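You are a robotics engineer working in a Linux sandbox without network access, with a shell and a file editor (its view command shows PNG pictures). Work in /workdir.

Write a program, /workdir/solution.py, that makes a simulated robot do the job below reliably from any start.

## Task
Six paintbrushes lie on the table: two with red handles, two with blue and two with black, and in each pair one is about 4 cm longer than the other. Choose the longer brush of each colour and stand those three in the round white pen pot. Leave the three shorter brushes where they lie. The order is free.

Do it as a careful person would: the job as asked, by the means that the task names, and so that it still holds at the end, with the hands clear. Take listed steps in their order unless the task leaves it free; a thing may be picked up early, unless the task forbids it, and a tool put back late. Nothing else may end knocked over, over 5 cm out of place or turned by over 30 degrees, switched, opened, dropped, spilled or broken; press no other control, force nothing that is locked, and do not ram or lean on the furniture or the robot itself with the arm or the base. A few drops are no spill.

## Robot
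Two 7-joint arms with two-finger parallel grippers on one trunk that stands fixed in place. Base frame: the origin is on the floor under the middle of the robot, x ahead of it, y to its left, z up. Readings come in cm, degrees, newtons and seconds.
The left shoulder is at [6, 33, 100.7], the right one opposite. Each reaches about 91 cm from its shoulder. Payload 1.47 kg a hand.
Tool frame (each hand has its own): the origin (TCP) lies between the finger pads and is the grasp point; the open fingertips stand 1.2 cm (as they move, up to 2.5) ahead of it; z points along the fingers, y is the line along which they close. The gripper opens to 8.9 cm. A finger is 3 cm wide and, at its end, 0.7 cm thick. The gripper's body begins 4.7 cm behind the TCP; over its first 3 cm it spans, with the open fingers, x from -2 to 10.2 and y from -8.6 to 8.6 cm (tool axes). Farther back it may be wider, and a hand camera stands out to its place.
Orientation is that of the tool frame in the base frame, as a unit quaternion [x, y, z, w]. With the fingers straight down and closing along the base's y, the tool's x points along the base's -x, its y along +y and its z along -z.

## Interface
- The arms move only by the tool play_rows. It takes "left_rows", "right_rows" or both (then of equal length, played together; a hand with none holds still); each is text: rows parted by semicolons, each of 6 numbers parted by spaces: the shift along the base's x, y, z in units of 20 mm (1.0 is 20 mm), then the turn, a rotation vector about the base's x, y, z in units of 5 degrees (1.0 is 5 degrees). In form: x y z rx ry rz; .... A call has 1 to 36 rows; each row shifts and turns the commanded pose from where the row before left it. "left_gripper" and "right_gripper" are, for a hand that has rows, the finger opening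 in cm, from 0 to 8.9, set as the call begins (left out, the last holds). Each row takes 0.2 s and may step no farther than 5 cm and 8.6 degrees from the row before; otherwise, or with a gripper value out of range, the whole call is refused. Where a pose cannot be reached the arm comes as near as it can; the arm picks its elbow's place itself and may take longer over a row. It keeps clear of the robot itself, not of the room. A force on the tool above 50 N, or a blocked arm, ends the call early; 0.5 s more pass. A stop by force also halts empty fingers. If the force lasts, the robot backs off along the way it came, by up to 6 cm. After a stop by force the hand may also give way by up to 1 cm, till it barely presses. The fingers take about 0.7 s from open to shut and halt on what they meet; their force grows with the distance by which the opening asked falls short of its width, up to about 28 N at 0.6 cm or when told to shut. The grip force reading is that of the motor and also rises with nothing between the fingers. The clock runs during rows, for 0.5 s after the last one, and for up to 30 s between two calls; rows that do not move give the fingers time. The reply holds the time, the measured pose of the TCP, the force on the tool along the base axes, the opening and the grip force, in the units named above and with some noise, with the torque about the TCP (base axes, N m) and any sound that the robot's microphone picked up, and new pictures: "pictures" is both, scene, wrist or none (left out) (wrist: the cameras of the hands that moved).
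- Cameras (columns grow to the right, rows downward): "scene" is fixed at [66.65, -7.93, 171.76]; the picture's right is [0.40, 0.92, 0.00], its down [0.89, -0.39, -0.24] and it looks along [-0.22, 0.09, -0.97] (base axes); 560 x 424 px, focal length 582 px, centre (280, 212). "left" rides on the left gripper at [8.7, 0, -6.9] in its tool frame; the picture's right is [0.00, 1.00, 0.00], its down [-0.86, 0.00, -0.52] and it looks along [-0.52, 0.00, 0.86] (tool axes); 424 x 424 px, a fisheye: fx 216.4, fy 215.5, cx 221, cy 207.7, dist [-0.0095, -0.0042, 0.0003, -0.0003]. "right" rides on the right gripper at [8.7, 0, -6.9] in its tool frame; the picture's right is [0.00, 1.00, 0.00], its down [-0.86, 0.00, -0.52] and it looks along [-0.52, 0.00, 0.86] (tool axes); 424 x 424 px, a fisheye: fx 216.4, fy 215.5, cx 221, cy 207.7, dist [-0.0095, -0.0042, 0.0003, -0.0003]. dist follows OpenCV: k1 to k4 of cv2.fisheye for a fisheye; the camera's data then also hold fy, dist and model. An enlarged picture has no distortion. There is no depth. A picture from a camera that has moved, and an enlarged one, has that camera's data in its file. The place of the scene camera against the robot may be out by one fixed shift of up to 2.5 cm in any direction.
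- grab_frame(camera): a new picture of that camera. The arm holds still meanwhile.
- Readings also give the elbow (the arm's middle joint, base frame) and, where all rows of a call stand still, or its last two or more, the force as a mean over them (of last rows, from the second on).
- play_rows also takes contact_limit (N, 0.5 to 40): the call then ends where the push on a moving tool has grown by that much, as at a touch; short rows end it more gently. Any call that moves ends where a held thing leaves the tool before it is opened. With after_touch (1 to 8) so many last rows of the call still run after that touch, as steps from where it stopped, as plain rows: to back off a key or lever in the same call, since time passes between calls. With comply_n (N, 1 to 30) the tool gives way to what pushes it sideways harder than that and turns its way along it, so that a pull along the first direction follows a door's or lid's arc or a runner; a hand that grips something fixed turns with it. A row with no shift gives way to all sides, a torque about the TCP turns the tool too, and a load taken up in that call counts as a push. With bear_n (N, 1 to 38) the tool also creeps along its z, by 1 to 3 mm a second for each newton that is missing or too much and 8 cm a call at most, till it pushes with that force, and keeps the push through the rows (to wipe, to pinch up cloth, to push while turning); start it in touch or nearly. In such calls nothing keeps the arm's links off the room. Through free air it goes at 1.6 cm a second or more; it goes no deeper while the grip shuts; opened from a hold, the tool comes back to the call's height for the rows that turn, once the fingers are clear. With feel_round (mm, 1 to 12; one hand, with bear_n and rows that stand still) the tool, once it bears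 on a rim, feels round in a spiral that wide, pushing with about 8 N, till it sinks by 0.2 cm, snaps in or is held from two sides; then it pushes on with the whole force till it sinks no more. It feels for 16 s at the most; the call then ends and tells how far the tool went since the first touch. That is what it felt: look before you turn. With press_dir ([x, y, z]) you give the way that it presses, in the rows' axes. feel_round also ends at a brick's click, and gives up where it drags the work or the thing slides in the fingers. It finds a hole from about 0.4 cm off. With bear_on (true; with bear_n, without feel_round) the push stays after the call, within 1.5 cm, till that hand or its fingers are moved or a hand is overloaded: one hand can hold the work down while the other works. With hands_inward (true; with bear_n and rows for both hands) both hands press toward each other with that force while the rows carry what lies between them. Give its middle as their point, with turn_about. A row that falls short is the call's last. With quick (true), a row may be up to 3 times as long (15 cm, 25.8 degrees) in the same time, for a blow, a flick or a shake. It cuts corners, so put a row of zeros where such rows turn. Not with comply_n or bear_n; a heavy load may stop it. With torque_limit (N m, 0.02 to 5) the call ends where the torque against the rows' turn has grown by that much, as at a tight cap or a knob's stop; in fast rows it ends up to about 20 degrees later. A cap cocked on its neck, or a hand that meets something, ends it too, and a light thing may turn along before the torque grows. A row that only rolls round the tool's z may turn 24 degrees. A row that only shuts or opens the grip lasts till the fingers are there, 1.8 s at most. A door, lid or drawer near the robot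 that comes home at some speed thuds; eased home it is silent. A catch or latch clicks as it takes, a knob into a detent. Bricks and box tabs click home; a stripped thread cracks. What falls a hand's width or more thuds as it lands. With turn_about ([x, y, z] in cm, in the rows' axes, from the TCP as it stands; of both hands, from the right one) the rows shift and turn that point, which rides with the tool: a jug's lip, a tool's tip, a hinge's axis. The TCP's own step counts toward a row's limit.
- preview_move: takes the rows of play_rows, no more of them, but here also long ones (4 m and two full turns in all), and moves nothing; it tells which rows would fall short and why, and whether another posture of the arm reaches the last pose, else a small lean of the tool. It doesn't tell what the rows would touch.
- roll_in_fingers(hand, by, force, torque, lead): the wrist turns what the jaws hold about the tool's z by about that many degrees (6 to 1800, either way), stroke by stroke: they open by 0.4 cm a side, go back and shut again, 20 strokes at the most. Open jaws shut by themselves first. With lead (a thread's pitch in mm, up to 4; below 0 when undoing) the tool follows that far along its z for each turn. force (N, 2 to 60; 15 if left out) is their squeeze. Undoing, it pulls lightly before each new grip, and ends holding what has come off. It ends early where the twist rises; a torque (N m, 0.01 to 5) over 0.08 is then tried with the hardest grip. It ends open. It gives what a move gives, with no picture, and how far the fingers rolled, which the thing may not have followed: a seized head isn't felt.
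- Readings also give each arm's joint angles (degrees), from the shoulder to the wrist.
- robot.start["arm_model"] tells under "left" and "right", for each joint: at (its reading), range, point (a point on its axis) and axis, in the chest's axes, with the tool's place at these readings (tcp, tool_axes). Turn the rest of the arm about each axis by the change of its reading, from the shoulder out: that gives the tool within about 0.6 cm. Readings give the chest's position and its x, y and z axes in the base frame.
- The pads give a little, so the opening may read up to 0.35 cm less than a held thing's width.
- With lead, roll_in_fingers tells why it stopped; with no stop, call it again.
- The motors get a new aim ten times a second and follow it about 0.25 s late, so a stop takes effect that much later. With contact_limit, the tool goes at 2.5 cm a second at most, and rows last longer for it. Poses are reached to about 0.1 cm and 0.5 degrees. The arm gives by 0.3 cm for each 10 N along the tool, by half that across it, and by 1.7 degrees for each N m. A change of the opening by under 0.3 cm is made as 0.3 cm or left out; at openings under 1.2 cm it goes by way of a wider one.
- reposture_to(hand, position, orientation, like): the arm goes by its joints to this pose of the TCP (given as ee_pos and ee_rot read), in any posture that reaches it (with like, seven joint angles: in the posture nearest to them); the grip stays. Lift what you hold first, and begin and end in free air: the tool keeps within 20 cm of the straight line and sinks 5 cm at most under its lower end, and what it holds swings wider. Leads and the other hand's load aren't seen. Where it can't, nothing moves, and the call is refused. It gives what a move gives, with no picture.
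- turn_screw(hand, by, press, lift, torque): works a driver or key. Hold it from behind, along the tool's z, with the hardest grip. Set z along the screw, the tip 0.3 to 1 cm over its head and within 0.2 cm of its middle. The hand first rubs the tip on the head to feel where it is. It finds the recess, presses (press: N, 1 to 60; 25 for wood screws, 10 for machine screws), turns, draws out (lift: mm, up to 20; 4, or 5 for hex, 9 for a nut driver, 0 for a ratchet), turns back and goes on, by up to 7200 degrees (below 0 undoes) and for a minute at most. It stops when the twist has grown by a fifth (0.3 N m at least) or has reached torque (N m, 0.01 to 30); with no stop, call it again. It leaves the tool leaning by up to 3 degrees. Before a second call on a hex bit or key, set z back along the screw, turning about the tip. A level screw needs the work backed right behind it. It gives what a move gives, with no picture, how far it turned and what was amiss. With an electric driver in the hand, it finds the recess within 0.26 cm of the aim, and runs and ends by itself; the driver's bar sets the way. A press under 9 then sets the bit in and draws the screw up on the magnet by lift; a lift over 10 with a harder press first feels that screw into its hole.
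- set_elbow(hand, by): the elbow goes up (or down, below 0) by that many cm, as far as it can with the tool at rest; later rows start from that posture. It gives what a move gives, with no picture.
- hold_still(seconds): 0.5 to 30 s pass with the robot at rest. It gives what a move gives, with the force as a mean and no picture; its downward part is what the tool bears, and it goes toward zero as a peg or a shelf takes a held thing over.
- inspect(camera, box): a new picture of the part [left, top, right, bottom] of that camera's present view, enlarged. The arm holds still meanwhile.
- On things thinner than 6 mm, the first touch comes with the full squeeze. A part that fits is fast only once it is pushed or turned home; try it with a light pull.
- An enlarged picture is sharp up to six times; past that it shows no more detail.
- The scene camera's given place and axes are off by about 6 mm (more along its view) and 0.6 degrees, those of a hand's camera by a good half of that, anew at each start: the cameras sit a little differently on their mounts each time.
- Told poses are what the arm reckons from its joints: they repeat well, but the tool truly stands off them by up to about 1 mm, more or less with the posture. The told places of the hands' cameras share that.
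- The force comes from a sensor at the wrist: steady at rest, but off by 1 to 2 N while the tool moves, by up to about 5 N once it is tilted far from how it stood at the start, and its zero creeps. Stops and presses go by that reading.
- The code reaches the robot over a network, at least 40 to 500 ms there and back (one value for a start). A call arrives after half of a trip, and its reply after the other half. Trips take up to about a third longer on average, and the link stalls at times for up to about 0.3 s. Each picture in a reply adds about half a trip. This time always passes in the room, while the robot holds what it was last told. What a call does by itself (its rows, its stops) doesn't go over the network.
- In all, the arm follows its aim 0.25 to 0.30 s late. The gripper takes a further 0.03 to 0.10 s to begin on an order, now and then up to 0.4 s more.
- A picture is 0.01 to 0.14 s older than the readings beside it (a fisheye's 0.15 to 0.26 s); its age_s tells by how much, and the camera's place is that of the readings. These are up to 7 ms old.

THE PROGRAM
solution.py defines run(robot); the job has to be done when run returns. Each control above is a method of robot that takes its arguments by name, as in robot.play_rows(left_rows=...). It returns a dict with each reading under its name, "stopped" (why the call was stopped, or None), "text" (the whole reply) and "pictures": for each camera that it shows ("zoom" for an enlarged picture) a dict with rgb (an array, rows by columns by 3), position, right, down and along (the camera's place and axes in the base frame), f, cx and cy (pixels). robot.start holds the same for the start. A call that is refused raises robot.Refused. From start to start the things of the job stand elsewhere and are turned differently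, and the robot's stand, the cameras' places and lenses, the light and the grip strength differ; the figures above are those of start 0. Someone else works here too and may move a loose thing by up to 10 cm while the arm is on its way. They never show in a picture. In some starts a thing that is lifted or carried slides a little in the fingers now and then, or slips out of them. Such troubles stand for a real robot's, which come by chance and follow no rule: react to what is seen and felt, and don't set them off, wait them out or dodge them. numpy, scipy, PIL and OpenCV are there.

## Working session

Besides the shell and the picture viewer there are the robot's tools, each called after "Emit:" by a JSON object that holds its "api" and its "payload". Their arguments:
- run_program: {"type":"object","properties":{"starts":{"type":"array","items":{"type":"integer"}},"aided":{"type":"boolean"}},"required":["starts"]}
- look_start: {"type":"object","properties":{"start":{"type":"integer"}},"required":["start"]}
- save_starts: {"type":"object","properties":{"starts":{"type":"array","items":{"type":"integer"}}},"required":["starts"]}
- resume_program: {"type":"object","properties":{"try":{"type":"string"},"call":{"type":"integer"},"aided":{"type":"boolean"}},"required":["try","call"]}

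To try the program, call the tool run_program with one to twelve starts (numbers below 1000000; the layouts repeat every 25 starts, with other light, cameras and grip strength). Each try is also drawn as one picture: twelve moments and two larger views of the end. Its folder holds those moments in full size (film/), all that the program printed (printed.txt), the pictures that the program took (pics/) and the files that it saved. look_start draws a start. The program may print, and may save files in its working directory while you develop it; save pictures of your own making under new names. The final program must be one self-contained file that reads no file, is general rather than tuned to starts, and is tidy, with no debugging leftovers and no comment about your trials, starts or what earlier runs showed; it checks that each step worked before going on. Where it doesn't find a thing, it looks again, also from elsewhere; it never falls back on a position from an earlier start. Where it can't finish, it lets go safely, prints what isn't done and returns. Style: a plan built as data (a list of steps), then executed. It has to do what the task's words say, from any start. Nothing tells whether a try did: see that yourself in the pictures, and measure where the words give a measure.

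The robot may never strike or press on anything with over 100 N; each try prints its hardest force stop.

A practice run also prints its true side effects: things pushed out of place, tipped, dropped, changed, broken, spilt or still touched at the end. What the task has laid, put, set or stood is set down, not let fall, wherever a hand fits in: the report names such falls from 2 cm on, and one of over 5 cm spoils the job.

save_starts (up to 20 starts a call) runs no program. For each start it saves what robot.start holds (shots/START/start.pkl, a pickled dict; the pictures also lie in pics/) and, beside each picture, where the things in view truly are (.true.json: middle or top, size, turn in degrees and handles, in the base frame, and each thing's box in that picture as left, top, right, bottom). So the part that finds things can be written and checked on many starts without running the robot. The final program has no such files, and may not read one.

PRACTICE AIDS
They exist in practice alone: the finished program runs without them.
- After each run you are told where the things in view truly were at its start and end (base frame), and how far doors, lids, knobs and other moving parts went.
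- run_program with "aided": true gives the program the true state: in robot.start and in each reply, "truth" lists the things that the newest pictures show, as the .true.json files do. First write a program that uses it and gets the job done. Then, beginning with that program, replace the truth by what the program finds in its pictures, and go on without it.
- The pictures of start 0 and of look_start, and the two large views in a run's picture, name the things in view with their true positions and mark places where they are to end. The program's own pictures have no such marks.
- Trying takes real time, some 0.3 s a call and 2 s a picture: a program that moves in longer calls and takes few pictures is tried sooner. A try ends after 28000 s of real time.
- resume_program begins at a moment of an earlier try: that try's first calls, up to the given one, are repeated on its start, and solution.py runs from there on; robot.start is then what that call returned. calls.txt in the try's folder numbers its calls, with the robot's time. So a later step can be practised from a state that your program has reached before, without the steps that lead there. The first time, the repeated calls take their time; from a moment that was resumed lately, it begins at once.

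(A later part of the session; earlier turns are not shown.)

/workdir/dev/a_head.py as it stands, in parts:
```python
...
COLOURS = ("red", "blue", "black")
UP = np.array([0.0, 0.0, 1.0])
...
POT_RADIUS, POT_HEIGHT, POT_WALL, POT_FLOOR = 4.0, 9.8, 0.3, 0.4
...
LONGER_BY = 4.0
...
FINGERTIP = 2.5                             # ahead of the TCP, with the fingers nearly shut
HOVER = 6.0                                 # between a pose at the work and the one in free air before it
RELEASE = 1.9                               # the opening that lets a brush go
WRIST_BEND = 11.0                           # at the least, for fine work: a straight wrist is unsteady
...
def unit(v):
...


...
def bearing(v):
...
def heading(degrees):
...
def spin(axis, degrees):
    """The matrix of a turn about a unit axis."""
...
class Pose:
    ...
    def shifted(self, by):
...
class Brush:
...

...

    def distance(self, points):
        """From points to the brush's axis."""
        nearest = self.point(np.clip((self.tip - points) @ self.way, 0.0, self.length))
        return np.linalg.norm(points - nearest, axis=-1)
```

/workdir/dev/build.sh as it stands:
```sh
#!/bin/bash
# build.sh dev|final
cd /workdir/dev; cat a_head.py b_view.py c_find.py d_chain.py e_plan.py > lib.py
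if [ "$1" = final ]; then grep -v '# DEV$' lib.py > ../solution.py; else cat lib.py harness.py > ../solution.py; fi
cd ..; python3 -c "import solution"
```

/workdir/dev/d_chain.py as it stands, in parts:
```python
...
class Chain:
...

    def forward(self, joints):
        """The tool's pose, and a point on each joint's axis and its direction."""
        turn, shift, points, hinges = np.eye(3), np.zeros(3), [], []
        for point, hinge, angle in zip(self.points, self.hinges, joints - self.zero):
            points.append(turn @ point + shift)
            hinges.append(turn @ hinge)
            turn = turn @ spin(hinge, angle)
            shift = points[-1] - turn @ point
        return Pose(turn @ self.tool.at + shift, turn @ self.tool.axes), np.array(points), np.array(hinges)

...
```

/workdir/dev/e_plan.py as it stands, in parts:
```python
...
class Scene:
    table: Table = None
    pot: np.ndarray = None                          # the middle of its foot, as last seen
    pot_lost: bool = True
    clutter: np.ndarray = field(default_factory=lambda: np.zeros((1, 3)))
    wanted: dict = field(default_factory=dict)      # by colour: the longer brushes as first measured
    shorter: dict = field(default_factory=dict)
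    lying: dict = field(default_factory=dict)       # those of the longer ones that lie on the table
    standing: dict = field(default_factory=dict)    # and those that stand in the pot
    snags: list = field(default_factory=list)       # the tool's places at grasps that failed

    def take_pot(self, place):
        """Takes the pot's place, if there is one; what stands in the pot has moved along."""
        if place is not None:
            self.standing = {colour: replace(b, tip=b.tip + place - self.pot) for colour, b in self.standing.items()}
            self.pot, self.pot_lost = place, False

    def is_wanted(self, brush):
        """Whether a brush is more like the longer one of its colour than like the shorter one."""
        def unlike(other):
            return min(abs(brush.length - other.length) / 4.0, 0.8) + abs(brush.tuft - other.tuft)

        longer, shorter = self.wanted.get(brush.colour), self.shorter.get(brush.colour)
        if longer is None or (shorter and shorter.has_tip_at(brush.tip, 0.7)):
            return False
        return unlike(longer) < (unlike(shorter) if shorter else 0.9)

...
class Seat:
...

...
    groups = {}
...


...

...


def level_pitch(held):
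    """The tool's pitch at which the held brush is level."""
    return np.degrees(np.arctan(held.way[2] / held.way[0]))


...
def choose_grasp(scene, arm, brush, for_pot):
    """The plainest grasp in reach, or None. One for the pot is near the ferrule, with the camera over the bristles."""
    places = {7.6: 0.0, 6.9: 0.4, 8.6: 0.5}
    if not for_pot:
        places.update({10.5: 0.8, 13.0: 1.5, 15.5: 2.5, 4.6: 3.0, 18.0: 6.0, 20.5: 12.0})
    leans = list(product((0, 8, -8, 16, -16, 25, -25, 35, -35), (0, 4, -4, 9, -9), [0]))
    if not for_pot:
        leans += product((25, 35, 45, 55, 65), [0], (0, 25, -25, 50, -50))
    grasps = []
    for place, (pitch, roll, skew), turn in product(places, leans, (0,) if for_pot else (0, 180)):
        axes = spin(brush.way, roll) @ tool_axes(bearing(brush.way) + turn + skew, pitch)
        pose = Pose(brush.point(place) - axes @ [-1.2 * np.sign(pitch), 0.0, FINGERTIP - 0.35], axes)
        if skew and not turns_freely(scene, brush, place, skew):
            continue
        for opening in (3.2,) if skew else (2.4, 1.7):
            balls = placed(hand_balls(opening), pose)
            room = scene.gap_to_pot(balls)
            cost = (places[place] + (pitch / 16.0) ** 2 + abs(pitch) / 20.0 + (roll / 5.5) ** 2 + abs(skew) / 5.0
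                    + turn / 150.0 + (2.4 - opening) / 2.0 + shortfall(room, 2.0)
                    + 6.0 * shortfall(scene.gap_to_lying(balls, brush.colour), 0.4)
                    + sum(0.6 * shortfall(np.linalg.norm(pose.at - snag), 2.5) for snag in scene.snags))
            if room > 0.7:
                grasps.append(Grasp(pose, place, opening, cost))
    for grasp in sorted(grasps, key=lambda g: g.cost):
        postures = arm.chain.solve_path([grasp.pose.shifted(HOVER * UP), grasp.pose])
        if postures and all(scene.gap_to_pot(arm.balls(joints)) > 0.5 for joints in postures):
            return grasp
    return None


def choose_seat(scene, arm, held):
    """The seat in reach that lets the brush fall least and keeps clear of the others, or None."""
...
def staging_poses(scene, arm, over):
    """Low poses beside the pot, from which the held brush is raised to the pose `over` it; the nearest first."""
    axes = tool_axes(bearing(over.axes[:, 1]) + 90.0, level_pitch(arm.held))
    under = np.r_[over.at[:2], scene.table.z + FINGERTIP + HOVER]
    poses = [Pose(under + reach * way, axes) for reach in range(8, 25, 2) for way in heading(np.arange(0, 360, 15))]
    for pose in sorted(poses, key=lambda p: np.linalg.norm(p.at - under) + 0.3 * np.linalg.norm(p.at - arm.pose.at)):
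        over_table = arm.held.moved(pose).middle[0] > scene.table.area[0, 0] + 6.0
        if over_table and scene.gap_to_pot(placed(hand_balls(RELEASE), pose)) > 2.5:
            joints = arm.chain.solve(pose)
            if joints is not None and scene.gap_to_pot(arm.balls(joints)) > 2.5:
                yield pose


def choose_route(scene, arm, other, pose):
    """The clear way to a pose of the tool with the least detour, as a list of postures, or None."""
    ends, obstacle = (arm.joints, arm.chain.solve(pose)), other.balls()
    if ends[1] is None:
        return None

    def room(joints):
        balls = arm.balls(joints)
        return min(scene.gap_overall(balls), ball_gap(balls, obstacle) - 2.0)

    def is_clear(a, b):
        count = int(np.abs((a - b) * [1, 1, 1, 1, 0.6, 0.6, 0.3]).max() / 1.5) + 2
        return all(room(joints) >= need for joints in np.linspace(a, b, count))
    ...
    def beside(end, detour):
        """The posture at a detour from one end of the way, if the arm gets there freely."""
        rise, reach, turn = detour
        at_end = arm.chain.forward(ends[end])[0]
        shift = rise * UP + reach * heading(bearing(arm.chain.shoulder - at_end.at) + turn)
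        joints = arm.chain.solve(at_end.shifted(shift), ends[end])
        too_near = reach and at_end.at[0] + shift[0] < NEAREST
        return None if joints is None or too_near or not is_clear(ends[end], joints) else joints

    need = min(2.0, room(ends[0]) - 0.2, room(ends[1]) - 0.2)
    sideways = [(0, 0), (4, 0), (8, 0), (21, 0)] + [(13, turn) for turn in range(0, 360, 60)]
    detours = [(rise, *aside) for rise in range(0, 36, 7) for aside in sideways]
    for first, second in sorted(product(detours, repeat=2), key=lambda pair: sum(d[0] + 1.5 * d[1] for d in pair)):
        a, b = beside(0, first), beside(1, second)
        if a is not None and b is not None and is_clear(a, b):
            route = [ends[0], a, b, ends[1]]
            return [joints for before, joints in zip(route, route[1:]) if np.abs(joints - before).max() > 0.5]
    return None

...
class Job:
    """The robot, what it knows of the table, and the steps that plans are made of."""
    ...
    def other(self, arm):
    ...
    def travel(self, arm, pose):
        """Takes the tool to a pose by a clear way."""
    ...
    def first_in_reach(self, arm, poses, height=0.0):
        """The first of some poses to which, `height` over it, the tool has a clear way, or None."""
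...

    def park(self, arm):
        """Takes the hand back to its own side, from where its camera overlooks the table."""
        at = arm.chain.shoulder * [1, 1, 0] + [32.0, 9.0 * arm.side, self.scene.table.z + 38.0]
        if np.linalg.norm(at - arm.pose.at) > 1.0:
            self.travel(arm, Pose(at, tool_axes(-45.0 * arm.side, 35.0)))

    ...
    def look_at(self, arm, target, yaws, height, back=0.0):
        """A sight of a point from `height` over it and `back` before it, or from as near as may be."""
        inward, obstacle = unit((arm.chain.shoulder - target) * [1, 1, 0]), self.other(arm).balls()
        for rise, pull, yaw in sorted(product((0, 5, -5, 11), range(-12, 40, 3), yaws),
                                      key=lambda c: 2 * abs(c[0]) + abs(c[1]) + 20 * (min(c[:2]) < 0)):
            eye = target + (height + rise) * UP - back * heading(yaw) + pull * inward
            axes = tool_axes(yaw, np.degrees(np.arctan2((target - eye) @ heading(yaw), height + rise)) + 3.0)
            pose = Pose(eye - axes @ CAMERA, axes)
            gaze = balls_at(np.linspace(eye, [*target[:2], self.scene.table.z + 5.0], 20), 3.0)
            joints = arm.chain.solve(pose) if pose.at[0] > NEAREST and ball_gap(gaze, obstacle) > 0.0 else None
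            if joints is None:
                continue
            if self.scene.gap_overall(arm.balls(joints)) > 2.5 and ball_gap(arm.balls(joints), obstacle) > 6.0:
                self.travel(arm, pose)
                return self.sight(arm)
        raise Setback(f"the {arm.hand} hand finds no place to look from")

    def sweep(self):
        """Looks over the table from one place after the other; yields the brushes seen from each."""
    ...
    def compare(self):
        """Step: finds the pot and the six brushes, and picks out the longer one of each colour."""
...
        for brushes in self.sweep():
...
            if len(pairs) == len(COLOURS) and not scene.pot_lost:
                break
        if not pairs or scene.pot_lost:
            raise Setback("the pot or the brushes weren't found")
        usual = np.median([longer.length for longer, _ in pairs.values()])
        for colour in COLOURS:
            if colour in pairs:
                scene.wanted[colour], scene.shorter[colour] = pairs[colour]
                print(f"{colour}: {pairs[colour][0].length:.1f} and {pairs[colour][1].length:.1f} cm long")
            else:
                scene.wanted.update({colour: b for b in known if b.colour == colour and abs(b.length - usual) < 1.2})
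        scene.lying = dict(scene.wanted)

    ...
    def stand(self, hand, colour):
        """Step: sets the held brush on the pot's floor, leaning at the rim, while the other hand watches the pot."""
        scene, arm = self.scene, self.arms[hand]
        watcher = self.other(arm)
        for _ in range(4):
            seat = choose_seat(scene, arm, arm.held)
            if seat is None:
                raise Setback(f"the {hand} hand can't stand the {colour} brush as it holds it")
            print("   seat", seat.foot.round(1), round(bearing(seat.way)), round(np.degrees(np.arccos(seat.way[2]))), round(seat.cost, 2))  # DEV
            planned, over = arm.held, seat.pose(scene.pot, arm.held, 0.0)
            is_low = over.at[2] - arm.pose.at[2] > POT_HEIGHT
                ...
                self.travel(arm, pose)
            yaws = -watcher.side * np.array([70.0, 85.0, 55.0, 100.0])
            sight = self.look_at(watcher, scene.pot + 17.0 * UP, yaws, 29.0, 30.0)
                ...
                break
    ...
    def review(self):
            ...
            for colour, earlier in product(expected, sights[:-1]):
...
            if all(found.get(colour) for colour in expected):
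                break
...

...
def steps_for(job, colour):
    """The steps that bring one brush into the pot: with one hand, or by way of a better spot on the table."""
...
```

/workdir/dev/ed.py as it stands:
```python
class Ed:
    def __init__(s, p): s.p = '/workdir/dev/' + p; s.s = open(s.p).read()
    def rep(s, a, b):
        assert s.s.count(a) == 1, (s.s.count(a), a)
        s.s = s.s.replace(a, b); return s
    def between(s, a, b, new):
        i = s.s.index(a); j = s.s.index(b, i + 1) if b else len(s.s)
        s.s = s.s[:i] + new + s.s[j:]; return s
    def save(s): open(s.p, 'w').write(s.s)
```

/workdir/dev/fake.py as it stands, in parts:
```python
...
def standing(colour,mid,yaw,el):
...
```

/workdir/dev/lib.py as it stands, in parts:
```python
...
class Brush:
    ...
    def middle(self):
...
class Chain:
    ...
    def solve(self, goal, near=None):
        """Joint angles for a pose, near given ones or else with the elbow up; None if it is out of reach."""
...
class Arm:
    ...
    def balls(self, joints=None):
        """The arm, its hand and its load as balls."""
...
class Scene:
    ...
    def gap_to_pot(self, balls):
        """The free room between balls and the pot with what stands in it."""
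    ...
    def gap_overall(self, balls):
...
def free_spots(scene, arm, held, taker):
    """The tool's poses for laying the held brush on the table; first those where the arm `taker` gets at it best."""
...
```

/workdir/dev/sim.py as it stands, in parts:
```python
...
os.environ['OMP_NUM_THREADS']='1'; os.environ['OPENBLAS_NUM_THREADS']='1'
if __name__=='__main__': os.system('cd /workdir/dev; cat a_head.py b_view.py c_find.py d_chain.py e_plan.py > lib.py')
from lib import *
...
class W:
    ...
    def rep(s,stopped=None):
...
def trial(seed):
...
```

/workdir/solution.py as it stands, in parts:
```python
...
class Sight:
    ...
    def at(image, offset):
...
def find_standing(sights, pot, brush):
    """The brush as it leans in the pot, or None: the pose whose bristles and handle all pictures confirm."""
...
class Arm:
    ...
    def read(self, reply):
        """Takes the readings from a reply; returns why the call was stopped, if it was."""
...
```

View /tmp/m.png

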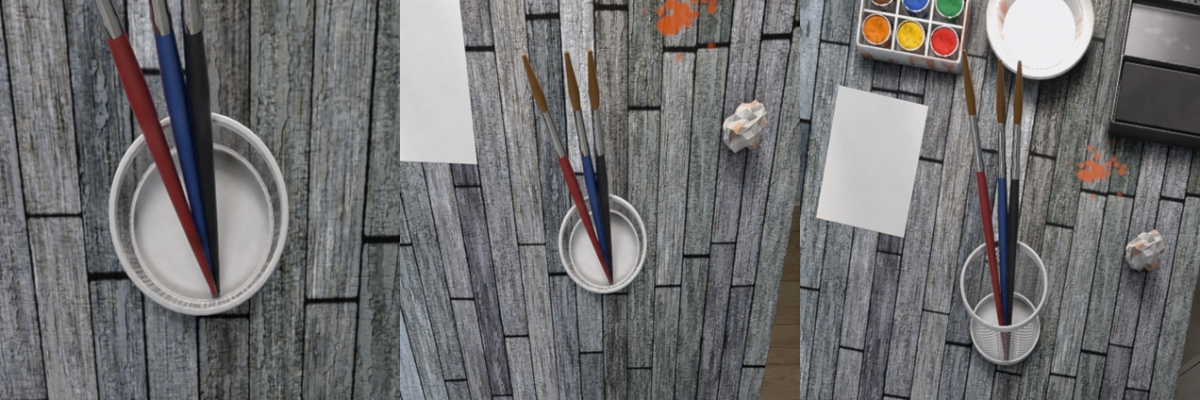

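```bash
cd /workdir/dev; cat > /tmp/e7.py <<'EOF'
from ed import Ed
e = Ed('e_plan.py')
if 'def pair_up' not in e.s:
    e.between('''        scene, sightings, pairs = self.scene, [], {}''', '''        if not pairs or scene.pot_lost:''', '''        scene, sightings, known, pairs = self.scene, [], [], {}
        for brushes in self.sweep():
            sightings += brushes
            known = merge_sightings(sightings)
            pairs = pair_up(known)
            if len(pairs) == len(COLOURS) and not scene.pot_lost:
                break
''')
    e.rep('''def level_pitch(held):''', '''def merge_sightings(sightings):
    """One of the sightings of each brush: that of middling length."""
    groups = {}
    for brush in sightings:
        same = (first for first in groups if first.colour == brush.colour and first.has_tip_at(brush.tip, 1.5))
        groups.setdefault(next(same, brush), []).append(brush)
    return [sorted(group, key=lambda b: b.length)[len(group) // 2] for group in groups.values()]


def pair_up(brushes):
    """By colour, the longer and the shorter brush whose lengths differ most nearly as they should."""
    def misfit(pair):
        return abs(pair[0].length - pair[1].length - LONGER_BY)

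    pairs = sorted(product(brushes, repeat=2), key=misfit, reverse=True)
    return {a.colour: (a, b) for a, b in pairs if a.colour == b.colour and misfit((a, b)) < 1.5}


def level_pitch(held):''')
    e.rep("(shorter and np.linalg.norm(brush.tip - shorter.tip) < 0.7)", "(shorter and shorter.has_tip_at(brush.tip, 0.7))")
    e.rep('''                found[colour] = found.get(colour) or find_standing([earlier, sights[-1]], scene.pot, scene.wanted[colour])
''', '''                if not found.get(colour):
                    found[colour] = find_standing([earlier, sights[-1]], scene.pot, scene.wanted[colour])
''').save()
    Ed('a_head.py').rep('''    def distance(self, points):''', '''    def has_tip_at(self, point, within):
        return np.linalg.norm(self.tip - point) < within

    def distance(self, points):''').save()
EOF
PYTHONPATH=. python3 /tmp/e7.py; ./build.sh dev
cat > /tmp/t5.py <<'EOF'
import sys,re; sys.path.insert(0,'/workdir/dev')
import sim
from collections import Counter
drop=sim.W.drop
def lost(s,c,xs,ys,free=2.0):
    if free>1: drop(s,c,xs,ys,free)
sim.W.drop=lost
init=sim.W.__init__
def i2(s,seed): init(s,seed); s.slips=1
sim.W.__init__=i2
from multiprocessing import Pool
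C=Counter()
for r in Pool(2).map(sim.trial,range(100,120),1):
    for l in r[1]:
        if l.startswith(('setback','not done','done','CRASH','SHORT')): C[re.sub('red|blue|black','X',l[:300])]+=1
    C['last step '+[l for l in r[1] if 'done' not in l][-1]]+=1
for k,v in C.items(): sys.stdout.write('%d %s\n'%(v,k))
EOF
time python3 /tmp/t5.py
cat > x_pot.py <<'EOF'

_stand = Job.stand
_g = np.random.default_rng()
def _st(job, hand, colour):
    if colour not in job.__dict__.setdefault('done_', []) and len(job.scene.standing) != 1:
        job.done_.append(colour)
        d = _g.uniform(4, 10) * heading(_g.uniform(0, 360))
        job.scene.take_pot(job.scene.pot + d); print("setback: BELIEF", d[:2].round())
    _stand(job, hand, colour)
Job.stand = _st
EOF
cat x_pot.py >> ../solution.py; cd ..; python3 -c "import solution"
```

```text
18 setback: the X brush has slipped out of the fingers
108 setback: not found: the longer X brush
18 not done: the longer X brush doesn't stand in the pot
20 last step withdraw
2 done: the three longer brushes stand in the pot
real	2m2.502s
user	3m51.439s
sys	0m0.127s
```

Emit:
{"api": "run_program", "payload": {"starts": [51,53,55,58], "aided": true}}

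```text
start 51: the program ran to its end; ended at 308 s after 306 calls; force stops 0; side effects: none; picture: runs/021_start51/film.png
truly, at the start (base frame, cm): art brush middle [77.1, 28.9, 76.5], turned 84.0 degrees; pen pot middle [62.5, -19.5, 80.9], turned -76.0 degrees; art brush middle [54.0, 30.8, 76.5], turned -90.0 degrees; art brush middle [59.0, 15.0, 76.5], turned -90.0 degrees
truly, at the end (base frame, cm): art brush middle [65.3, -18.0, 86.0], turned 23.0 degrees; pen pot middle [62.6, -19.8, 80.9], turned -76.0 degrees; art brush middle [65.6, -20.6, 85.8], turned 4.0 degrees; art brush middle [65.6, -19.7, 85.7], turned 9.0 degrees; blue paintbrush middle [58.0, 36.8, 76.3], turned 0.0 degrees
setback: BELIEF [8. 3.] | setback: BELIEF [ 2. -5.] | done: the three longer brushes stand in the pot | cpu 19

start 53: the program ran to its end; ended at 313 s after 305 calls; force stops 0; side effects: none; picture: runs/021_start53/film.png
truly, at the start (base frame, cm): art brush middle [58.3, -6.2, 76.5], turned -100.0 degrees; pen pot middle [64.6, -34.6, 80.9], turned -24.0 degrees; art brush middle [70.9, 9.1, 76.5], turned 91.0 degrees; art brush middle [53.7, 3.1, 76.5], turned -92.0 degrees
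truly, at the end (base frame, cm): art brush middle [67.5, -34.6, 85.7], turned -3.0 degrees; pen pot middle [64.6, -34.6, 80.9], turned -24.0 degrees; art brush middle [67.5, -33.8, 85.8], turned 2.0 degrees; art brush middle [67.4, -35.4, 85.7], turned -8.0 degrees; blue paintbrush middle [53.0, 31.8, 76.3], turned 0.0 degrees; red paintbrush middle [60.0, 31.8, 76.4], turned 0.0 degrees
truly, parts that move: spray button slides from 0 (shut) to 5 (open) mm: -0 at the start, -0 to -0 on the way, -0 at the end
setback: BELIEF [-4.  6.] | setback: BELIEF [5. 3.] | done: the three longer brushes stand in the pot | cpu 20

start 55: the program ran to its end; ended at 408 s after 283 calls; force stops 0; side effects: none; picture: runs/021_start55/film.png
truly, at the start (base frame, cm): art brush middle [66.1, -5.9, 76.5], turned -169.0 degrees; pen pot middle [71.2, -23.1, 80.9], turned -169.0 degrees; art brush middle [66.0, 10.0, 76.5], turned -90.0 degrees; art brush middle [58.3, 9.2, 76.5], turned 118.0 degrees; blue paintbrush middle [58.0, 31.8, 76.3], turned 0.0 degrees
truly, at the end (base frame, cm): art brush middle [75.7, -25.8, 85.7], turned 6.0 degrees; pen pot middle [72.7, -25.6, 80.9], turned 178.0 degrees; art brush middle [75.6, -25.0, 85.7], turned 9.0 degrees; art brush middle [75.4, -24.2, 85.7], turned 13.0 degrees; blue paintbrush middle [58.0, 31.8, 76.3], turned 0.0 degrees
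truly, parts that move: spray button slides from 0 (shut) to 5 (open) mm: -0 at the start, -0 to -0 on the way, -0 at the end
setback: BELIEF [ 4. -5.] | setback: BELIEF [3. 5.] | done: the three longer brushes stand in the pot | cpu 18

start 58: the program ran to its end; ended at 403 s after 336 calls; force stops 0; side effects: brush pot was pushed out of place; picture: runs/021_start58/film.png
truly, at the start (base frame, cm): art brush middle [74.8, 12.9, 76.5], turned -91.0 degrees; pen pot middle [74.0, -20.8, 80.9], turned -115.0 degrees; art brush middle [67.9, 15.8, 76.5], turned 88.0 degrees; art brush middle [60.4, 3.2, 76.5], turned 105.0 degrees
truly, at the end (base frame, cm): art brush middle [81.8, -30.5, 85.7], turned 35.0 degrees; pen pot middle [79.3, -31.9, 80.9], turned -77.0 degrees; art brush middle [82.6, -32.8, 86.3], turned 5.0 degrees; art brush middle [81.5, -29.9, 85.7], turned 41.0 degrees; blue paintbrush middle [58.0, 36.8, 76.3], turned 0.0 degrees
truly, parts that move: spray button slides from 0 (shut) to 5 (open) mm: -0 at the start, -0 to -0 on the way, -0 at the end
setback: BELIEF [-7.  6.] | setback: BELIEF [8. 2.] | done: the three longer brushes stand in the pot | cpu 20
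```

```bash
cd /workdir/dev; cat > /tmp/e8.py <<'EOF'
from ed import Ed
Ed('a_head.py').rep("RELEASE = 1.9 ", "CARRY = POT_HEIGHT + FINGERTIP + 2.0        # over the table: clear of the pot's rim, should the pot have been moved\nRELEASE = 1.9 ").save()
e = Ed('e_plan.py')
e.rep("scene.table.z + FINGERTIP + HOVER]\n    poses", "scene.table.z + CARRY]\n    poses")
e.rep('"""Low poses beside the pot, from which the held brush is raised to the pose `over` it; the nearest first."""',
      '"""Poses beside the pot, from which the held brush is turned up to the pose `over` it; the nearest first."""')
e.between('''            planned, over = arm.held''', '''            yaws = -watcher.side''', '''            planned = arm.held
            self.carry(arm, seat.pose(scene.pot, arm.held, 0.0))
''')
e.rep('''    def park(self, arm):''', '''    def carry(self, arm, over):
        """Takes the held brush to a pose over the pot; it stays level and low till it is beside the pot."""
        if over.at[2] - arm.pose.at[2] > POT_HEIGHT:
            lifted = arm.pose.shifted((self.scene.table.z + CARRY - arm.pose.at[2]) * UP)
            lifts = (lifted.shifted(pull * arm.chain.inward(lifted.at)) for pull in range(0, 12, 2))
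            for poses in (lifts, staging_poses(self.scene, arm, over)):
                pose = self.first_in_reach(arm, poses)
                if pose is not None:
                    self.travel(arm, pose)
        self.travel(arm, over)

    def park(self, arm):''')
e.rep("inward, obstacle = unit((arm.chain.shoulder - target) * [1, 1, 0]), self", "inward, obstacle = arm.chain.inward(target), self")
e.rep("reach * heading(bearing(arm.chain.shoulder - at_end.at) + turn)", "reach * spin(UP, turn) @ arm.chain.inward(at_end.at)")
e.save()
Ed('d_chain.py').rep('''    def forward(self''', '''    def inward(self, point):
        """The level direction from a point toward the shoulder."""
        return unit((self.shoulder - point) * [1, 1, 0])

    def forward(self''').save()
x=Ed('x_pot.py'); x.rep("_g.uniform(4, 10)", "_g.uniform(7, 10)").save()
EOF
PYTHONPATH=. python3 /tmp/e8.py; ./build.sh dev; python3 sim.py 130 160; cat x_pot.py >> ../solution.py; cd ..; python3 -c "import solution"
```

```text
25 setback: the X brush has slipped out of the fingers [130, 131, 135, 136, 137, 139, 141, 143]
30 done: the three longer brushes stand in the pot [130, 131, 132, 133, 134, 135, 136, 137]
1 stand: OFFTABLE [135]
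1 lay_down: setback: there is no free spot on the table [153]
seat cost [1.5 2.2 2.5 3.4 3.8]
cpu [10. 16. 19.]
```

Emit:
{"api": "run_program", "payload": {"starts": [51,55,58,33,61,64], "aided": true}}

```text
start 51: the program ran to its end; ended at 327 s after 312 calls; force stops 0; side effects: none; picture: runs/022_start51/film.png
truly, at the start (base frame, cm): art brush middle [77.1, 28.9, 76.5], turned 84.0 degrees; pen pot middle [62.5, -19.5, 80.9], turned -76.0 degrees; art brush middle [54.0, 30.8, 76.5], turned -90.0 degrees; art brush middle [59.0, 15.0, 76.5], turned -90.0 degrees
truly, at the end (base frame, cm): art brush middle [65.1, -18.1, 85.8], turned 20.0 degrees; pen pot middle [62.5, -19.5, 80.9], turned -76.0 degrees; art brush middle [65.5, -19.6, 85.8], turned 11.0 degrees; art brush middle [65.4, -18.7, 85.6], turned 15.0 degrees; blue paintbrush middle [58.0, 36.8, 76.3], turned 0.0 degrees
setback: BELIEF [5. 7.] | setback: BELIEF [-3. -7.] | done: the three longer brushes stand in the pot | cpu 18

start 55: the program ran to its end; ended at 406 s after 287 calls; force stops 0; side effects: none; picture: runs/022_start55/film.png
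truly, at the start (base frame, cm): art brush middle [66.1, -5.9, 76.5], turned -169.0 degrees; pen pot middle [71.2, -23.1, 80.9], turned -169.0 degrees; art brush middle [66.0, 10.0, 76.5], turned -90.0 degrees; art brush middle [58.3, 9.2, 76.5], turned 118.0 degrees; blue paintbrush middle [58.0, 31.8, 76.3], turned 0.0 degrees
truly, at the end (base frame, cm): art brush middle [74.1, -23.7, 85.7], turned 1.0 degrees; pen pot middle [71.2, -23.1, 80.9], turned -169.0 degrees; art brush middle [74.1, -22.9, 85.7], turned 3.0 degrees; art brush middle [74.0, -22.1, 85.8], turned 6.0 degrees; blue paintbrush middle [58.0, 31.8, 76.3], turned 0.0 degrees
truly, parts that move: spray button slides from 0 (shut) to 5 (open) mm: -0 at the start, -0 to -0 on the way, -0 at the end
setback: BELIEF [2. 8.] | setback: BELIEF [-7. -7.] | done: the three longer brushes stand in the pot | cpu 18

start 58: the program ran to its end; ended at 408 s after 338 calls; force stops 0; side effects: none; picture: runs/022_start58/film.png
truly, at the start (base frame, cm): art brush middle [74.8, 12.9, 76.5], turned -91.0 degrees; pen pot middle [74.0, -20.8, 80.9], turned -115.0 degrees; art brush middle [67.9, 15.8, 76.5], turned 88.0 degrees; art brush middle [60.4, 3.2, 76.5], turned 105.0 degrees
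truly, at the end (base frame, cm): art brush middle [76.6, -22.3, 85.7], turned -27.0 degrees; pen pot middle [74.0, -20.8, 80.9], turned -115.0 degrees; art brush middle [76.2, -23.4, 86.3], turned -12.0 degrees; art brush middle [76.9, -21.6, 85.7], turned -22.0 degrees; blue paintbrush middle [58.0, 36.8, 76.3], turned 0.0 degrees
truly, parts that move: spray button slides from 0 (shut) to 5 (open) mm: -0 at the start, -0 to -0 on the way, -0 at the end
setback: BELIEF [-8.  1.] | setback: BELIEF [6. 5.] | done: the three longer brushes stand in the pot | cpu 19

start 33: the program ran to its end; ended at 425 s after 435 calls; force stops 0; side effects: none; picture: runs/022_start33/film.png
truly, at the start (base frame, cm): art brush middle [74.8, 12.9, 76.5], turned -91.0 degrees; pen pot middle [74.0, -20.8, 80.9], turned -115.0 degrees; art brush middle [67.9, 15.8, 76.5], turned 88.0 degrees; art brush middle [60.4, 3.2, 76.5], turned 105.0 degrees
truly, at the end (base frame, cm): art brush middle [76.9, -20.5, 85.7], turned 6.0 degrees; pen pot middle [74.0, -20.8, 80.9], turned -115.0 degrees; art brush middle [76.9, -21.3, 85.8], turned 1.0 degrees; art brush middle [76.7, -19.6, 85.8], turned 12.0 degrees; blue paintbrush middle [58.0, 36.8, 76.3], turned 0.0 degrees
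truly, parts that move: spray button slides from 0 (shut) to 5 (open) mm: -0 at the start, -0 to -0 on the way, -0 at the end
setback: the red brush has moved | setback: the red brush isn't where it was | setback: BELIEF [ 7. -6.] | setback: BELIEF [ 2. -8.] | done: the three longer brushes stand in the pot | cpu 32

start 61: the program ran to its end; ended at 272 s after 325 calls; force stops 0; side effects: none; picture: runs/022_start61/film.png
truly, at the start (base frame, cm): art brush middle [47.8, 14.9, 76.5], turned 90.0 degrees; pen pot middle [58.4, -13.2, 80.9], turned -149.0 degrees; art brush middle [73.0, 13.7, 76.5], turned -140.0 degrees; art brush middle [54.0, 10.0, 76.5], turned -90.0 degrees; blue paintbrush middle [53.0, 31.8, 76.3], turned 0.0 degrees
truly, at the end (base frame, cm): art brush middle [60.6, -11.2, 85.8], turned 30.0 degrees; pen pot middle [58.4, -13.2, 80.9], turned -149.0 degrees; art brush middle [61.4, -13.0, 85.7], turned 18.0 degrees; art brush middle [61.0, -11.9, 85.7], turned 26.0 degrees; blue paintbrush middle [53.0, 31.8, 76.3], turned 0.0 degrees; red paintbrush middle [60.0, 31.8, 76.4], turned 0.0 degrees
truly, parts that move: spray button slides from 0 (shut) to 5 (open) mm: -0 at the start, -0 to -0 on the way, -0 at the end
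setback: BELIEF [  0. -10.] | setback: BELIEF [-7. -4.] | done: the three longer brushes stand in the pot | cpu 21

start 64: the program ran to its end; ended at 394 s after 295 calls; force stops 0; side effects: none; picture: runs/022_start64/film.png
truly, at the start (base frame, cm): art brush middle [73.0, 20.0, 76.5], turned -90.0 degrees; pen pot middle [64.6, -10.1, 80.9], turned 17.0 degrees; art brush middle [58.3, 15.9, 76.5], turned -67.0 degrees; art brush middle [62.5, 2.2, 76.5], turned -174.0 degrees; blue paintbrush middle [58.0, 41.8, 76.3], turned 0.0 degrees
truly, at the end (base frame, cm): art brush middle [67.2, -7.9, 86.2], turned 21.0 degrees; pen pot middle [64.9, -10.2, 80.9], turned 16.0 degrees; art brush middle [67.3, -11.8, 85.7], turned -20.0 degrees; art brush middle [67.9, -10.7, 85.8], turned -27.0 degrees; blue paintbrush middle [58.0, 41.8, 76.3], turned 0.0 degrees
truly, parts that move: spray button slides from 0 (shut) to 5 (open) mm: -0 at the start, -0 to -0 on the way, -0 at the end
setback: BELIEF [ 4. -8.] | setback: BELIEF [ 4. -9.] | done: the three longer brushes stand in the pot | cpu 16
```

```bash
cd /workdir/dev; python3 sim.py 153 | tail -24 | tr '\n' ';'; echo; ./build.sh final; cd ..; awk 'length>120' solution.py; python3 - <<'EOF'
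import ast,re
s=open('/workdir/solution.py').read(); t=ast.parse(s)
names=[n.name for n in ast.walk(t) if isinstance(n,(ast.FunctionDef,ast.ClassDef))]+[a.asname or a.name for n in t.body if isinstance(n,(ast.Import,ast.ImportFrom)) for a in n.names]+re.findall(r'\b[A-Z_]{3,}\b',s)
print('used once:',[n for n in set(names) if len(re.findall(r'\b%s\b'%n,s))<2])
for f in ast.walk(t):
    if isinstance(f,ast.FunctionDef):
        st={n.id for n in ast.walk(f) if isinstance(n,ast.Name) and isinstance(n.ctx,ast.Store)}|{a.arg for a in f.args.args}; ld={n.id for n in ast.walk(f) if isinstance(n,ast.Name) and isinstance(n.ctx,ast.Load)}
        if st-ld-{'_','self'}: print(f.name,st-ld)
EOF
sed -n '/^class Job/,$p' solution.py | sed -n '/def fetch/,$p'
```

```text
back_off;stand right blue;   seat [-0.2 -1.9  0.6] 0 14 3.8;setback: the blue brush has slipped out of the fingers;back_off;search_brushes;fetch right blue True;stand right blue;   seat [-2.5 -1.3  0.6] -15 25 1.53;review;   stands blue [ 69.1 -33.5  85.7] -15 56 [-3.3  0.9  0.4];   stands black [ 69.2 -32.8  85.7] 0 56 [-3.4 -0.   0.4];fetch left red False;lay_down left;fetch right red True;stand right red;   seat [-2.1  1.9  0.6] 0 25 2.51;review;   stands red [ 69.2 -32.8  85.7] 0 56 [-3.4 -0.   0.4];   stands blue [ 69.1 -33.5  85.7] -15 56 [-3.3  0.9  0.4];   stands black [ 69.2 -32.8  85.7] 0 56 [-3.4 -0.   0.4];withdraw;done: the three longer brushes stand in the pot;(17.861809532, array([ 66.3, -32.8,  76. ]), {});
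used once: ['MORPH_TOPHAT', 'TCP', 'MORPH_ELLIPSE']
    def fetch(self, hand, colour, for_pot):
        """Step: picks the longer brush of a colour off the table."""
        scene, arm = self.scene, self.arms[hand]
        self.park(self.other(arm))
        brush = scene.lying[colour]
        sight = self.look_at(arm, brush.middle, [bearing(brush.way)], 28.0)
        del scene.lying[colour]
        self.note(find_brushes(sight, around(brush.middle, 14.5), scene.table))
        if colour not in scene.lying:
            raise Setback(f"the {colour} brush isn't where it was")
        brush = scene.lying[colour]
        if np.linalg.norm(brush.middle - scene.pot) < 42.0 and self.follow_pot(sight, 1.5) is None:
            self.follow_pot(self.sight(self.other(arm)), 1.5)
        grasp = choose_grasp(scene, arm, brush, for_pot)
        if grasp is None:
            raise Setback(f"the {hand} hand doesn't get at the {colour} brush")
        if abs(arm.gap - grasp.opening) > 0.3:
            arm.set_fingers(grasp.opening)
        self.travel(arm, grasp.pose.shifted(HOVER * UP))
        held = self.pinch(arm, brush, grasp).moved(arm.pose.inverse())
        way = unit(held.way * [1, 0, 1])
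        arm.held = replace(held, tip=held.point(grasp.place) * [1, 0, 1] + grasp.place * way, way=way)
        del scene.lying[colour]
        arm.slide(arm.pose.shifted(HOVER * UP), 0.8)
        if for_pot:
            self.check_hold(arm)

    def lay_down(self, hand):
        """Step: lays the held brush where the arm next to the pot can take it."""
        scene, arm = self.scene, self.arms[hand]
        self.park(self.other(arm))
        pose = self.first_in_reach(arm, free_spots(scene, arm, arm.held, self.nearest_arm(scene.pot)), HOVER)
        if pose is None:
            raise Setback("there is no free spot on the table")
        self.travel(arm, pose.shifted(HOVER * UP))
        if not any(self.touch_down(arm, pose, force) for force in (4.0, 8.0, 12.0)):
            raise Setback(f"the {arm.held.colour} brush doesn't come down on the table")
        brush, arm.held = arm.held.moved(pose), None
        scene.lying[brush.colour] = brush
        arm.set_fingers(2.4)
        arm.slide(arm.pose.shifted(HOVER * UP))

    def stand(self, hand, colour):
        """Step: sets the held brush on the pot's floor, leaning at the rim, while the other hand watches the pot."""
        scene, arm = self.scene, self.arms[hand]
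        watcher = self.other(arm)
        for _ in range(4):
            seat = choose_seat(scene, arm, arm.held)
            if seat is None:
                raise Setback(f"the {hand} hand can't stand the {colour} brush as it holds it")
            planned = arm.held
            self.carry(arm, seat.pose(scene.pot, arm.held, 0.0))
            yaws = -watcher.side * np.array([70.0, 85.0, 55.0, 100.0])
            sight = self.look_at(watcher, scene.pot + 17.0 * UP, yaws, 29.0, 30.0)
            self.check_hold(arm, sight)
            if not self.pot_has_moved(sight, 0.3) and np.linalg.norm(arm.held.foot - planned.foot) < 1.5:
                break
        else:
            raise Setback("the pot or the brush doesn't keep still")
        arm.slide(seat.pose(scene.pot, arm.held, 0.0))
        for depth, pace in ((0.3, 0.4), (0.9, 0.5), (1.0, 0.15)):
            goal = seat.pose(scene.pot, arm.held, depth)
            stopped = arm.slide(goal, pace, contact_limit=3.0)
            if np.linalg.norm(arm.pose.at - seat.pose(scene.pot, arm.held).at) < 1.0:
                break
            if stopped or np.linalg.norm(arm.pose.at - goal.at) > 0.6:
                raise Setback(f"the {colour} brush doesn't go into the pot freely")
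            sight = self.sight(watcher) if depth < 0.5 else None
            self.check_hold(arm, sight)
            if sight and self.pot_has_moved(sight, 1.0):
                raise Setback("the pot has moved")
        brush, arm.held = arm.held.moved(arm.pose), None
        scene.standing[brush.colour] = brush
        arm.set_fingers(RELEASE)
        arm.slide(arm.pose.shifted(-HOVER * arm.pose.axes[:, 2]), 0.8)

    def review(self):
        """Step: sees from above and from aside which brushes stand in the pot."""
        scene = self.scene
        arm = self.nearest_arm(scene.pot)
        for parked in sorted(self.arms.values(), key=lambda a: -a.pose.at[2]):
            if parked is not arm:
                self.park(parked)
        ahead, sights = bearing(scene.pot - arm.chain.shoulder), []
        expected, found = [colour for colour in scene.wanted if colour not in scene.lying], {}
        for turn, back in ((0.0, 2.0), (10.0, 20.0), (-40.0, 16.0), (45.0, 14.0)):
            sights.append(self.look_at(arm, scene.pot, [ahead + turn], 45.0, back))
            if len(sights) == 1:
                self.pot_has_moved(sights[0], 0.0)
            sights[-1].enlarge([scene.pot + 17.0 * UP], 12.0)
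            for colour, earlier in product(expected, sights[:-1]):
                if not found.get(colour):
                    found[colour] = find_standing([earlier, sights[-1]], scene.pot, scene.wanted[colour])
            if all(found.get(colour) for colour in expected):
                break
        scene.standing = {colour: brush for colour, brush in found.items() if brush}

    def back_off(self):
        """Step: after a setback, takes each hand straight up from the table or out of the pot."""
        scene = self.scene
        for arm in self.arms.values():
            arm.pause(1.0)
            if arm.held is None and arm.gap < 1.5:
                arm.set_fingers(RELEASE)
            rise = scene.table.z + FINGERTIP + HOVER - arm.pose.at[2]
            if arm.held is not None:
                foot = arm.held.moved(arm.pose).foot - scene.pot
                if np.linalg.norm(foot[:2]) < POT_RADIUS + 2.0:
                    rise = max(rise, POT_HEIGHT + 2.0 - foot[2])
            if rise > 1.0:
                arm.slide(arm.pose.shifted(rise * UP), 0.8)

    def let_go(self, hand):
        """Step, as a last resort: lowers the held brush till it touches something, and opens the fingers."""
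        arm = self.arms[hand]
        arm.slide(arm.pose.shifted((self.scene.table.z - arm.pose.at[2]) * UP), 0.5, contact_limit=3.0)
        arm.held = None
        arm.set_fingers(RELEASE)
        arm.slide(arm.pose.shifted(-HOVER * arm.pose.axes[:, 2]), 0.8)

    def withdraw(self):
        """Step: takes both hands clear of the table."""
        for arm in sorted(self.arms.values(), key=lambda a: -a.pose.at[2]):
            self.park(arm)


# ---------------------------------------------------------------- the plan

def steps_for(job, colour):
    """The steps that bring one brush into the pot: with one hand, or by way of a better spot on the table."""
    scene, brush, ways = job.scene, job.scene.lying[colour], []
    taker = job.nearest_arm(scene.pot)
    direct = [("fetch", taker.hand, colour, True), ("stand", taker.hand, colour)]
    grasp = choose_grasp(scene, taker, brush, True)
    seat = grasp and choose_seat(scene, taker, brush.moved(grasp.pose.inverse()))
    if seat:
        ways.append((grasp.cost + seat.cost, direct))
    for hand, arm in job.arms.items():
        grasp = choose_grasp(scene, arm, brush, False)
        if grasp:
            ways.append((grasp.cost + 5.0, [("fetch", hand, colour, False), ("lay_down", hand)] + direct))
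    ways = [(cost + sum(max(job.failures[step] - 1, 0) for step in steps), steps) for cost, steps in ways
            if all(job.failures[step] < MOST_FAILURES for step in steps)]
    return min(ways)[1] + [("review",)] if ways else []


def make_plan(job):
    """The list of steps for what can be done now, going by what is known; empty if there is nothing."""
    scene, failures = job.scene, job.failures
    if scene.table is None:
        return [("calibrate",), ("compare",)]
    if not scene.wanted:
        return [("compare",)]
    for hand, arm in job.arms.items():
        if arm.held is not None:
            stand = ("stand", hand, arm.held.colour)
            hopeful = not scene.pot_lost and failures[stand] % 2 and choose_seat(scene, arm, arm.held)
            return [stand, ("review",)] if hopeful else [("lay_down", hand)]
    if scene.pot_lost:
        return [("search_pot",)]
    order = sorted(scene.lying, key=lambda colour: (not scene.lies_on_top(colour),
                                                    np.linalg.norm(scene.lying[colour].point(4.0) - scene.pot)))
    search = [("search_brushes",)] if job.missing() else []
    if search and not failures[search[0]]:
        return search
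    return [step for colour in order for step in steps_for(job, colour)] or search


def execute(job, plan):
    """Runs the steps in turn; False as soon as one of them fails."""
    for step in plan:
        print(*step)
        try:
            getattr(job, step[0])(*step[1:])
        except (Setback, job.robot.Refused) as reason:
            print("setback:", reason)
            job.failures[step] += 1
            return False
    return True


def run(robot):
    job = Job(robot)
    for _ in range(MOST_PLANS):
        plan = make_plan(job)
        if not plan or job.failures[plan[0]] >= MOST_FAILURES:
            break
        if not execute(job, plan) and job.scene.pot is not None:
            execute(job, [("back_off",)])
    if job.scene.table is not None:
        for release in ("lay_down", "let_go"):
            execute(job, [(release, hand) for hand, arm in job.arms.items() if arm.held is not None])
        execute(job, [("withdraw",)])
    undone = [colour for colour in COLOURS if colour not in job.scene.standing]
    for colour in undone:
        print(f"not done: the longer {colour} brush doesn't stand in the pot")
    if not undone:
        print("done: the three longer brushes stand in the pot")
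```

```bash
cd /workdir/dev; cat > /tmp/t6.py <<'EOF'
import sys; sys.path.insert(0,'/workdir/dev')
import sim, lib
from lib import *
old=lib.Job.lay_down
def ld(job,hand):
    arm=job.arms[hand]
    try: old(job,hand)
    except Setback as e:
        if 'free spot' in str(e):
            sp=list(free_spots(job.scene,arm,arm.held,job.arms['right']))
            sys.stdout.write('%s\n'%((hand,level_pitch(arm.held),arm.held.tip,arm.pose.at.round(),arm.joints.round(),len(sp),job.scene.gap_overall(arm.balls()),job.scene.gap_to_pot(arm.balls())),))
            for p in sp[:3]:
                j=arm.chain.solve(p.shifted(HOVER*UP)); sys.stdout.write('%s\n'%((p.at.round(),None if j is None else (j.round(),job.scene.gap_overall(arm.balls(j)))),))
        raise
lib.Job.lay_down=ld
r=sim.trial(153)
EOF
python3 /tmp/t6.py
```

```text
('right', np.float64(-16.000754761223433), array([5.66946983, 0.        , 1.04844931]), array([ 75., -35.,  85.]), array([-9., 61.,  3., 44., 15., 81., 41.]), 426, np.float64(1.1714066993821002), np.float64(1.1714066993821002))
(array([ 69., -13.,  79.]), (array([12., 51.,  2., 61., 15., 74., 68.]), np.float64(3.9996320140965906)))
(array([ 60., -10.,  79.]), (array([ 17.,  27.,   2., 103.,  20.,  47.,  96.]), np.float64(3.999753061169102)))
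(array([63., -7., 79.]), (array([19., 33.,  2., 93., 19., 50., 99.]), np.float64(3.999695482532232)))
```

```bash
cd /workdir/dev; cat > /tmp/e9.py <<'EOF'
from ed import Ed
e = Ed('e_plan.py')
e.rep('''def choose_route(scene, arm, other, pose):
    """The clear way to a pose of the tool with the least detour, as a list of postures, or None."""''',
'''def choose_route(scene, arm, other, pose, margins=(2.0, 0.2)):
    """The way to a pose with the least detour that keeps a margin, the wider if it can: a list of postures, or None."""''')
e.rep("    if ends[1] is None:\n", "    if ends[1] is None or not margins:\n")
e.rep("need = min(2.0, room(ends[0])", "need = min(margins[0], room(ends[0])")
e.rep('''> 0.5]
    return None
''', '''> 0.5]
    return choose_route(scene, arm, other, pose, margins[1:])
''')
e.rep('''    snags: list''', '''    reviewed: bool = True                           # whether the pot was looked into since a brush went in
    snags: list''')
e.rep("        scene.standing[brush.colour] = brush\n", "        scene.standing[colour], scene.reviewed = brush, False\n")
e.rep('''in found.items() if brush}
''', '''in found.items() if brush}
        scene.reviewed = True
''')
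e.rep('''        for parked in sorted(self.arms.values(), key=lambda a: -a.pose.at[2]):
            if parked is not arm:
                self.park(parked)
''', '''        self.park(self.other(arm))
''')
e.rep('''            hopeful = not scene.pot_lost and failures[stand] % 2 and choose_seat(scene, arm, arm.held)
            return [stand, ("review",)] if hopeful else [("lay_down", hand)]
''', '''            regrasp = failures[stand] % 2 == 0 or scene.pot_lost or choose_seat(scene, arm, arm.held) is None
            return [("lay_down", hand)] if regrasp else [stand, ("review",)]
''')
e.rep('''    return [step for colour in order for step in steps_for(job, colour)] or search
''', '''    review = [] if scene.reviewed else [("review",)]
    return [step for colour in order for step in steps_for(job, colour)] or search or review
''')
e.between('''    undone = [colour for colour in COLOURS''', None, '''    report(job.scene)
''')
e.rep('''def run(robot):''', '''def report(scene):
    undone = [f"the longer {colour} brush doesn't stand in the pot" for colour in COLOURS if colour not in scene.standing]
    if not scene.reviewed:
        undone.append("the last look into the pot")
    print("not done: " + "; ".join(undone) if undone else "done: the three longer brushes stand in the pot")


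def run(robot):''')
e.rep('''[f"the longer {colour} brush doesn't stand in the pot" for colour''', '''[f"standing the longer {colour} brush in the pot" for colour''')
e.save()
EOF
PYTHONPATH=. python3 /tmp/e9.py; ./build.sh final; awk 'length>120' ../solution.py; python3 /tmp/t6.py; python3 sim.py 150 230
```

```text
('right', np.float64(-16.000754761223433), array([5.66946983, 0.        , 1.04844931]), array([ 75., -35.,  85.]), array([-9., 61.,  3., 44., 15., 81., 41.]), 426, np.float64(1.1714066993821002), np.float64(1.1714066993821002))
(array([ 69., -13.,  79.]), (array([12., 51.,  2., 61., 15., 74., 68.]), np.float64(3.9996320140965906)))
(array([ 60., -10.,  79.]), (array([ 17.,  27.,   2., 103.,  20.,  47.,  96.]), np.float64(3.999753061169102)))
(array([63., -7., 79.]), (array([19., 33.,  2., 93., 19., 50., 99.]), np.float64(3.999695482532232)))
(226, array([69.3, -8.4, 76. ]), {'black': ([81.8, -6.7], -18)})
60 setback: the X brush has slipped out of the fingers [150, 151, 152, 153, 154, 156, 160, 161]
79 done: the three longer brushes stand in the pot [150, 151, 152, 153, 154, 155, 156, 157]
1 lay_down: setback: there is no free spot on the table [153]
4 stand: OFFTABLE [167, 201, 205, 215]
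1 lay_down: OFFTABLE [206]
1 fetch: setback: the right hand doesn't get at the X brush [226]
1 not done: standing the longer X brush in the pot [226]
seat cost [1.5 2.5 2.5 2.6 3.8]
cpu [ 9. 15. 22.]
```

```bash
cd /workdir/dev; cat > /tmp/e10.py <<'EOF'
from ed import Ed
Ed('e_plan.py').rep("sideways = [(0, 0), (4, 0), (8, 0), (21, 0)] + [(13, turn) for turn in range(0, 360, 60)]",
 "sideways = [*product((0, 4, 8), [0]), *product([13], range(0, 360, 60)), *product([22], (0, 40, -40))]").save()
EOF
PYTHONPATH=. python3 /tmp/e10.py; ./build.sh final; python3 /tmp/t6.py; for s in 167 201 205 215 206; do python3 sim.py $s | grep -B4 -m1 OFFT | tr '\n' ';'; python3 -c "
import sim; w=sim.W($s); print(' edge',w.edge,'pot',w.pot[:2].round(),{c:b.middle[:2].round().tolist() for c,b in w.b.items()})"; done
```

```text
('right', np.float64(-16.000754761223433), array([5.66946983, 0.        , 1.04844931]), array([ 75., -35.,  85.]), array([-9., 61.,  3., 44., 15., 81., 41.]), 426, np.float64(1.1714066993821002), np.float64(1.1714066993821002))
(array([ 69., -13.,  79.]), (array([12., 51.,  2., 61., 15., 74., 68.]), np.float64(3.9996320140965906)))
(array([ 60., -10.,  79.]), (array([ 17.,  27.,   2., 103.,  20.,  47.,  96.]), np.float64(3.999753061169102)))
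(array([63., -7., 79.]), (array([19., 33.,  2., 93., 19., 50., 99.]), np.float64(3.999695482532232)))
   stands blue [ 71.2 -18.7  85.7] 12 56 [-3.3 -0.7  0.4];fetch right black True;stand right black;   seat [-2.5  1.4  0.6] 12 25 2.31;OFFTABLE [52. 17. 88.]; edge 52.0 pot [ 68. -19.] {'red': [72.0, 7.0], 'blue': [64.0, 2.0], 'black': [53.0, 18.0]}
   stands blue [ 68.8 -20.6  85.7] 26 56 [-3.1 -1.5  0.4];fetch right black True;stand right black;   seat [-1.7 -2.3  0.6] 11 25 2.31;OFFTABLE [47. 21. 88.]; edge 47.0 pot [ 66. -22.] {'red': [68.0, 12.0], 'blue': [63.0, 14.0], 'black': [48.0, 23.0]}
lay_down left;fetch right black True;stand right black;   seat [-1.9 -2.1  0.6] 6 25 1.53;OFFTABLE [51.  9. 88.]; edge 52.0 pot [ 60. -12.] {'red': [63.0, -3.0], 'blue': [75.0, 16.0], 'black': [77.0, 10.0]}
lay_down left;fetch right blue True;stand right blue;   seat [-2.8  0.7  0.6] 27 25 2.51;OFFTABLE [50.  8. 88.]; edge 52.0 pot [57. -7.] {'red': [77.0, -8.0], 'blue': [69.0, 21.0], 'black': [66.0, -4.0]}
   stands red [66.  -5.9 85.7] 24 56 [-3.1 -1.4  0.4];   stands black [66.2 -6.6 85.7] 9 56 [-3.4 -0.5  0.4];fetch left blue False;lay_down left;OFFTABLE [50.  9. 82.]; edge 52.0 pot [63. -7.] {'red': [74.0, -4.0], 'blue': [73.0, 14.0], 'black': [57.0, 4.0]}
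```

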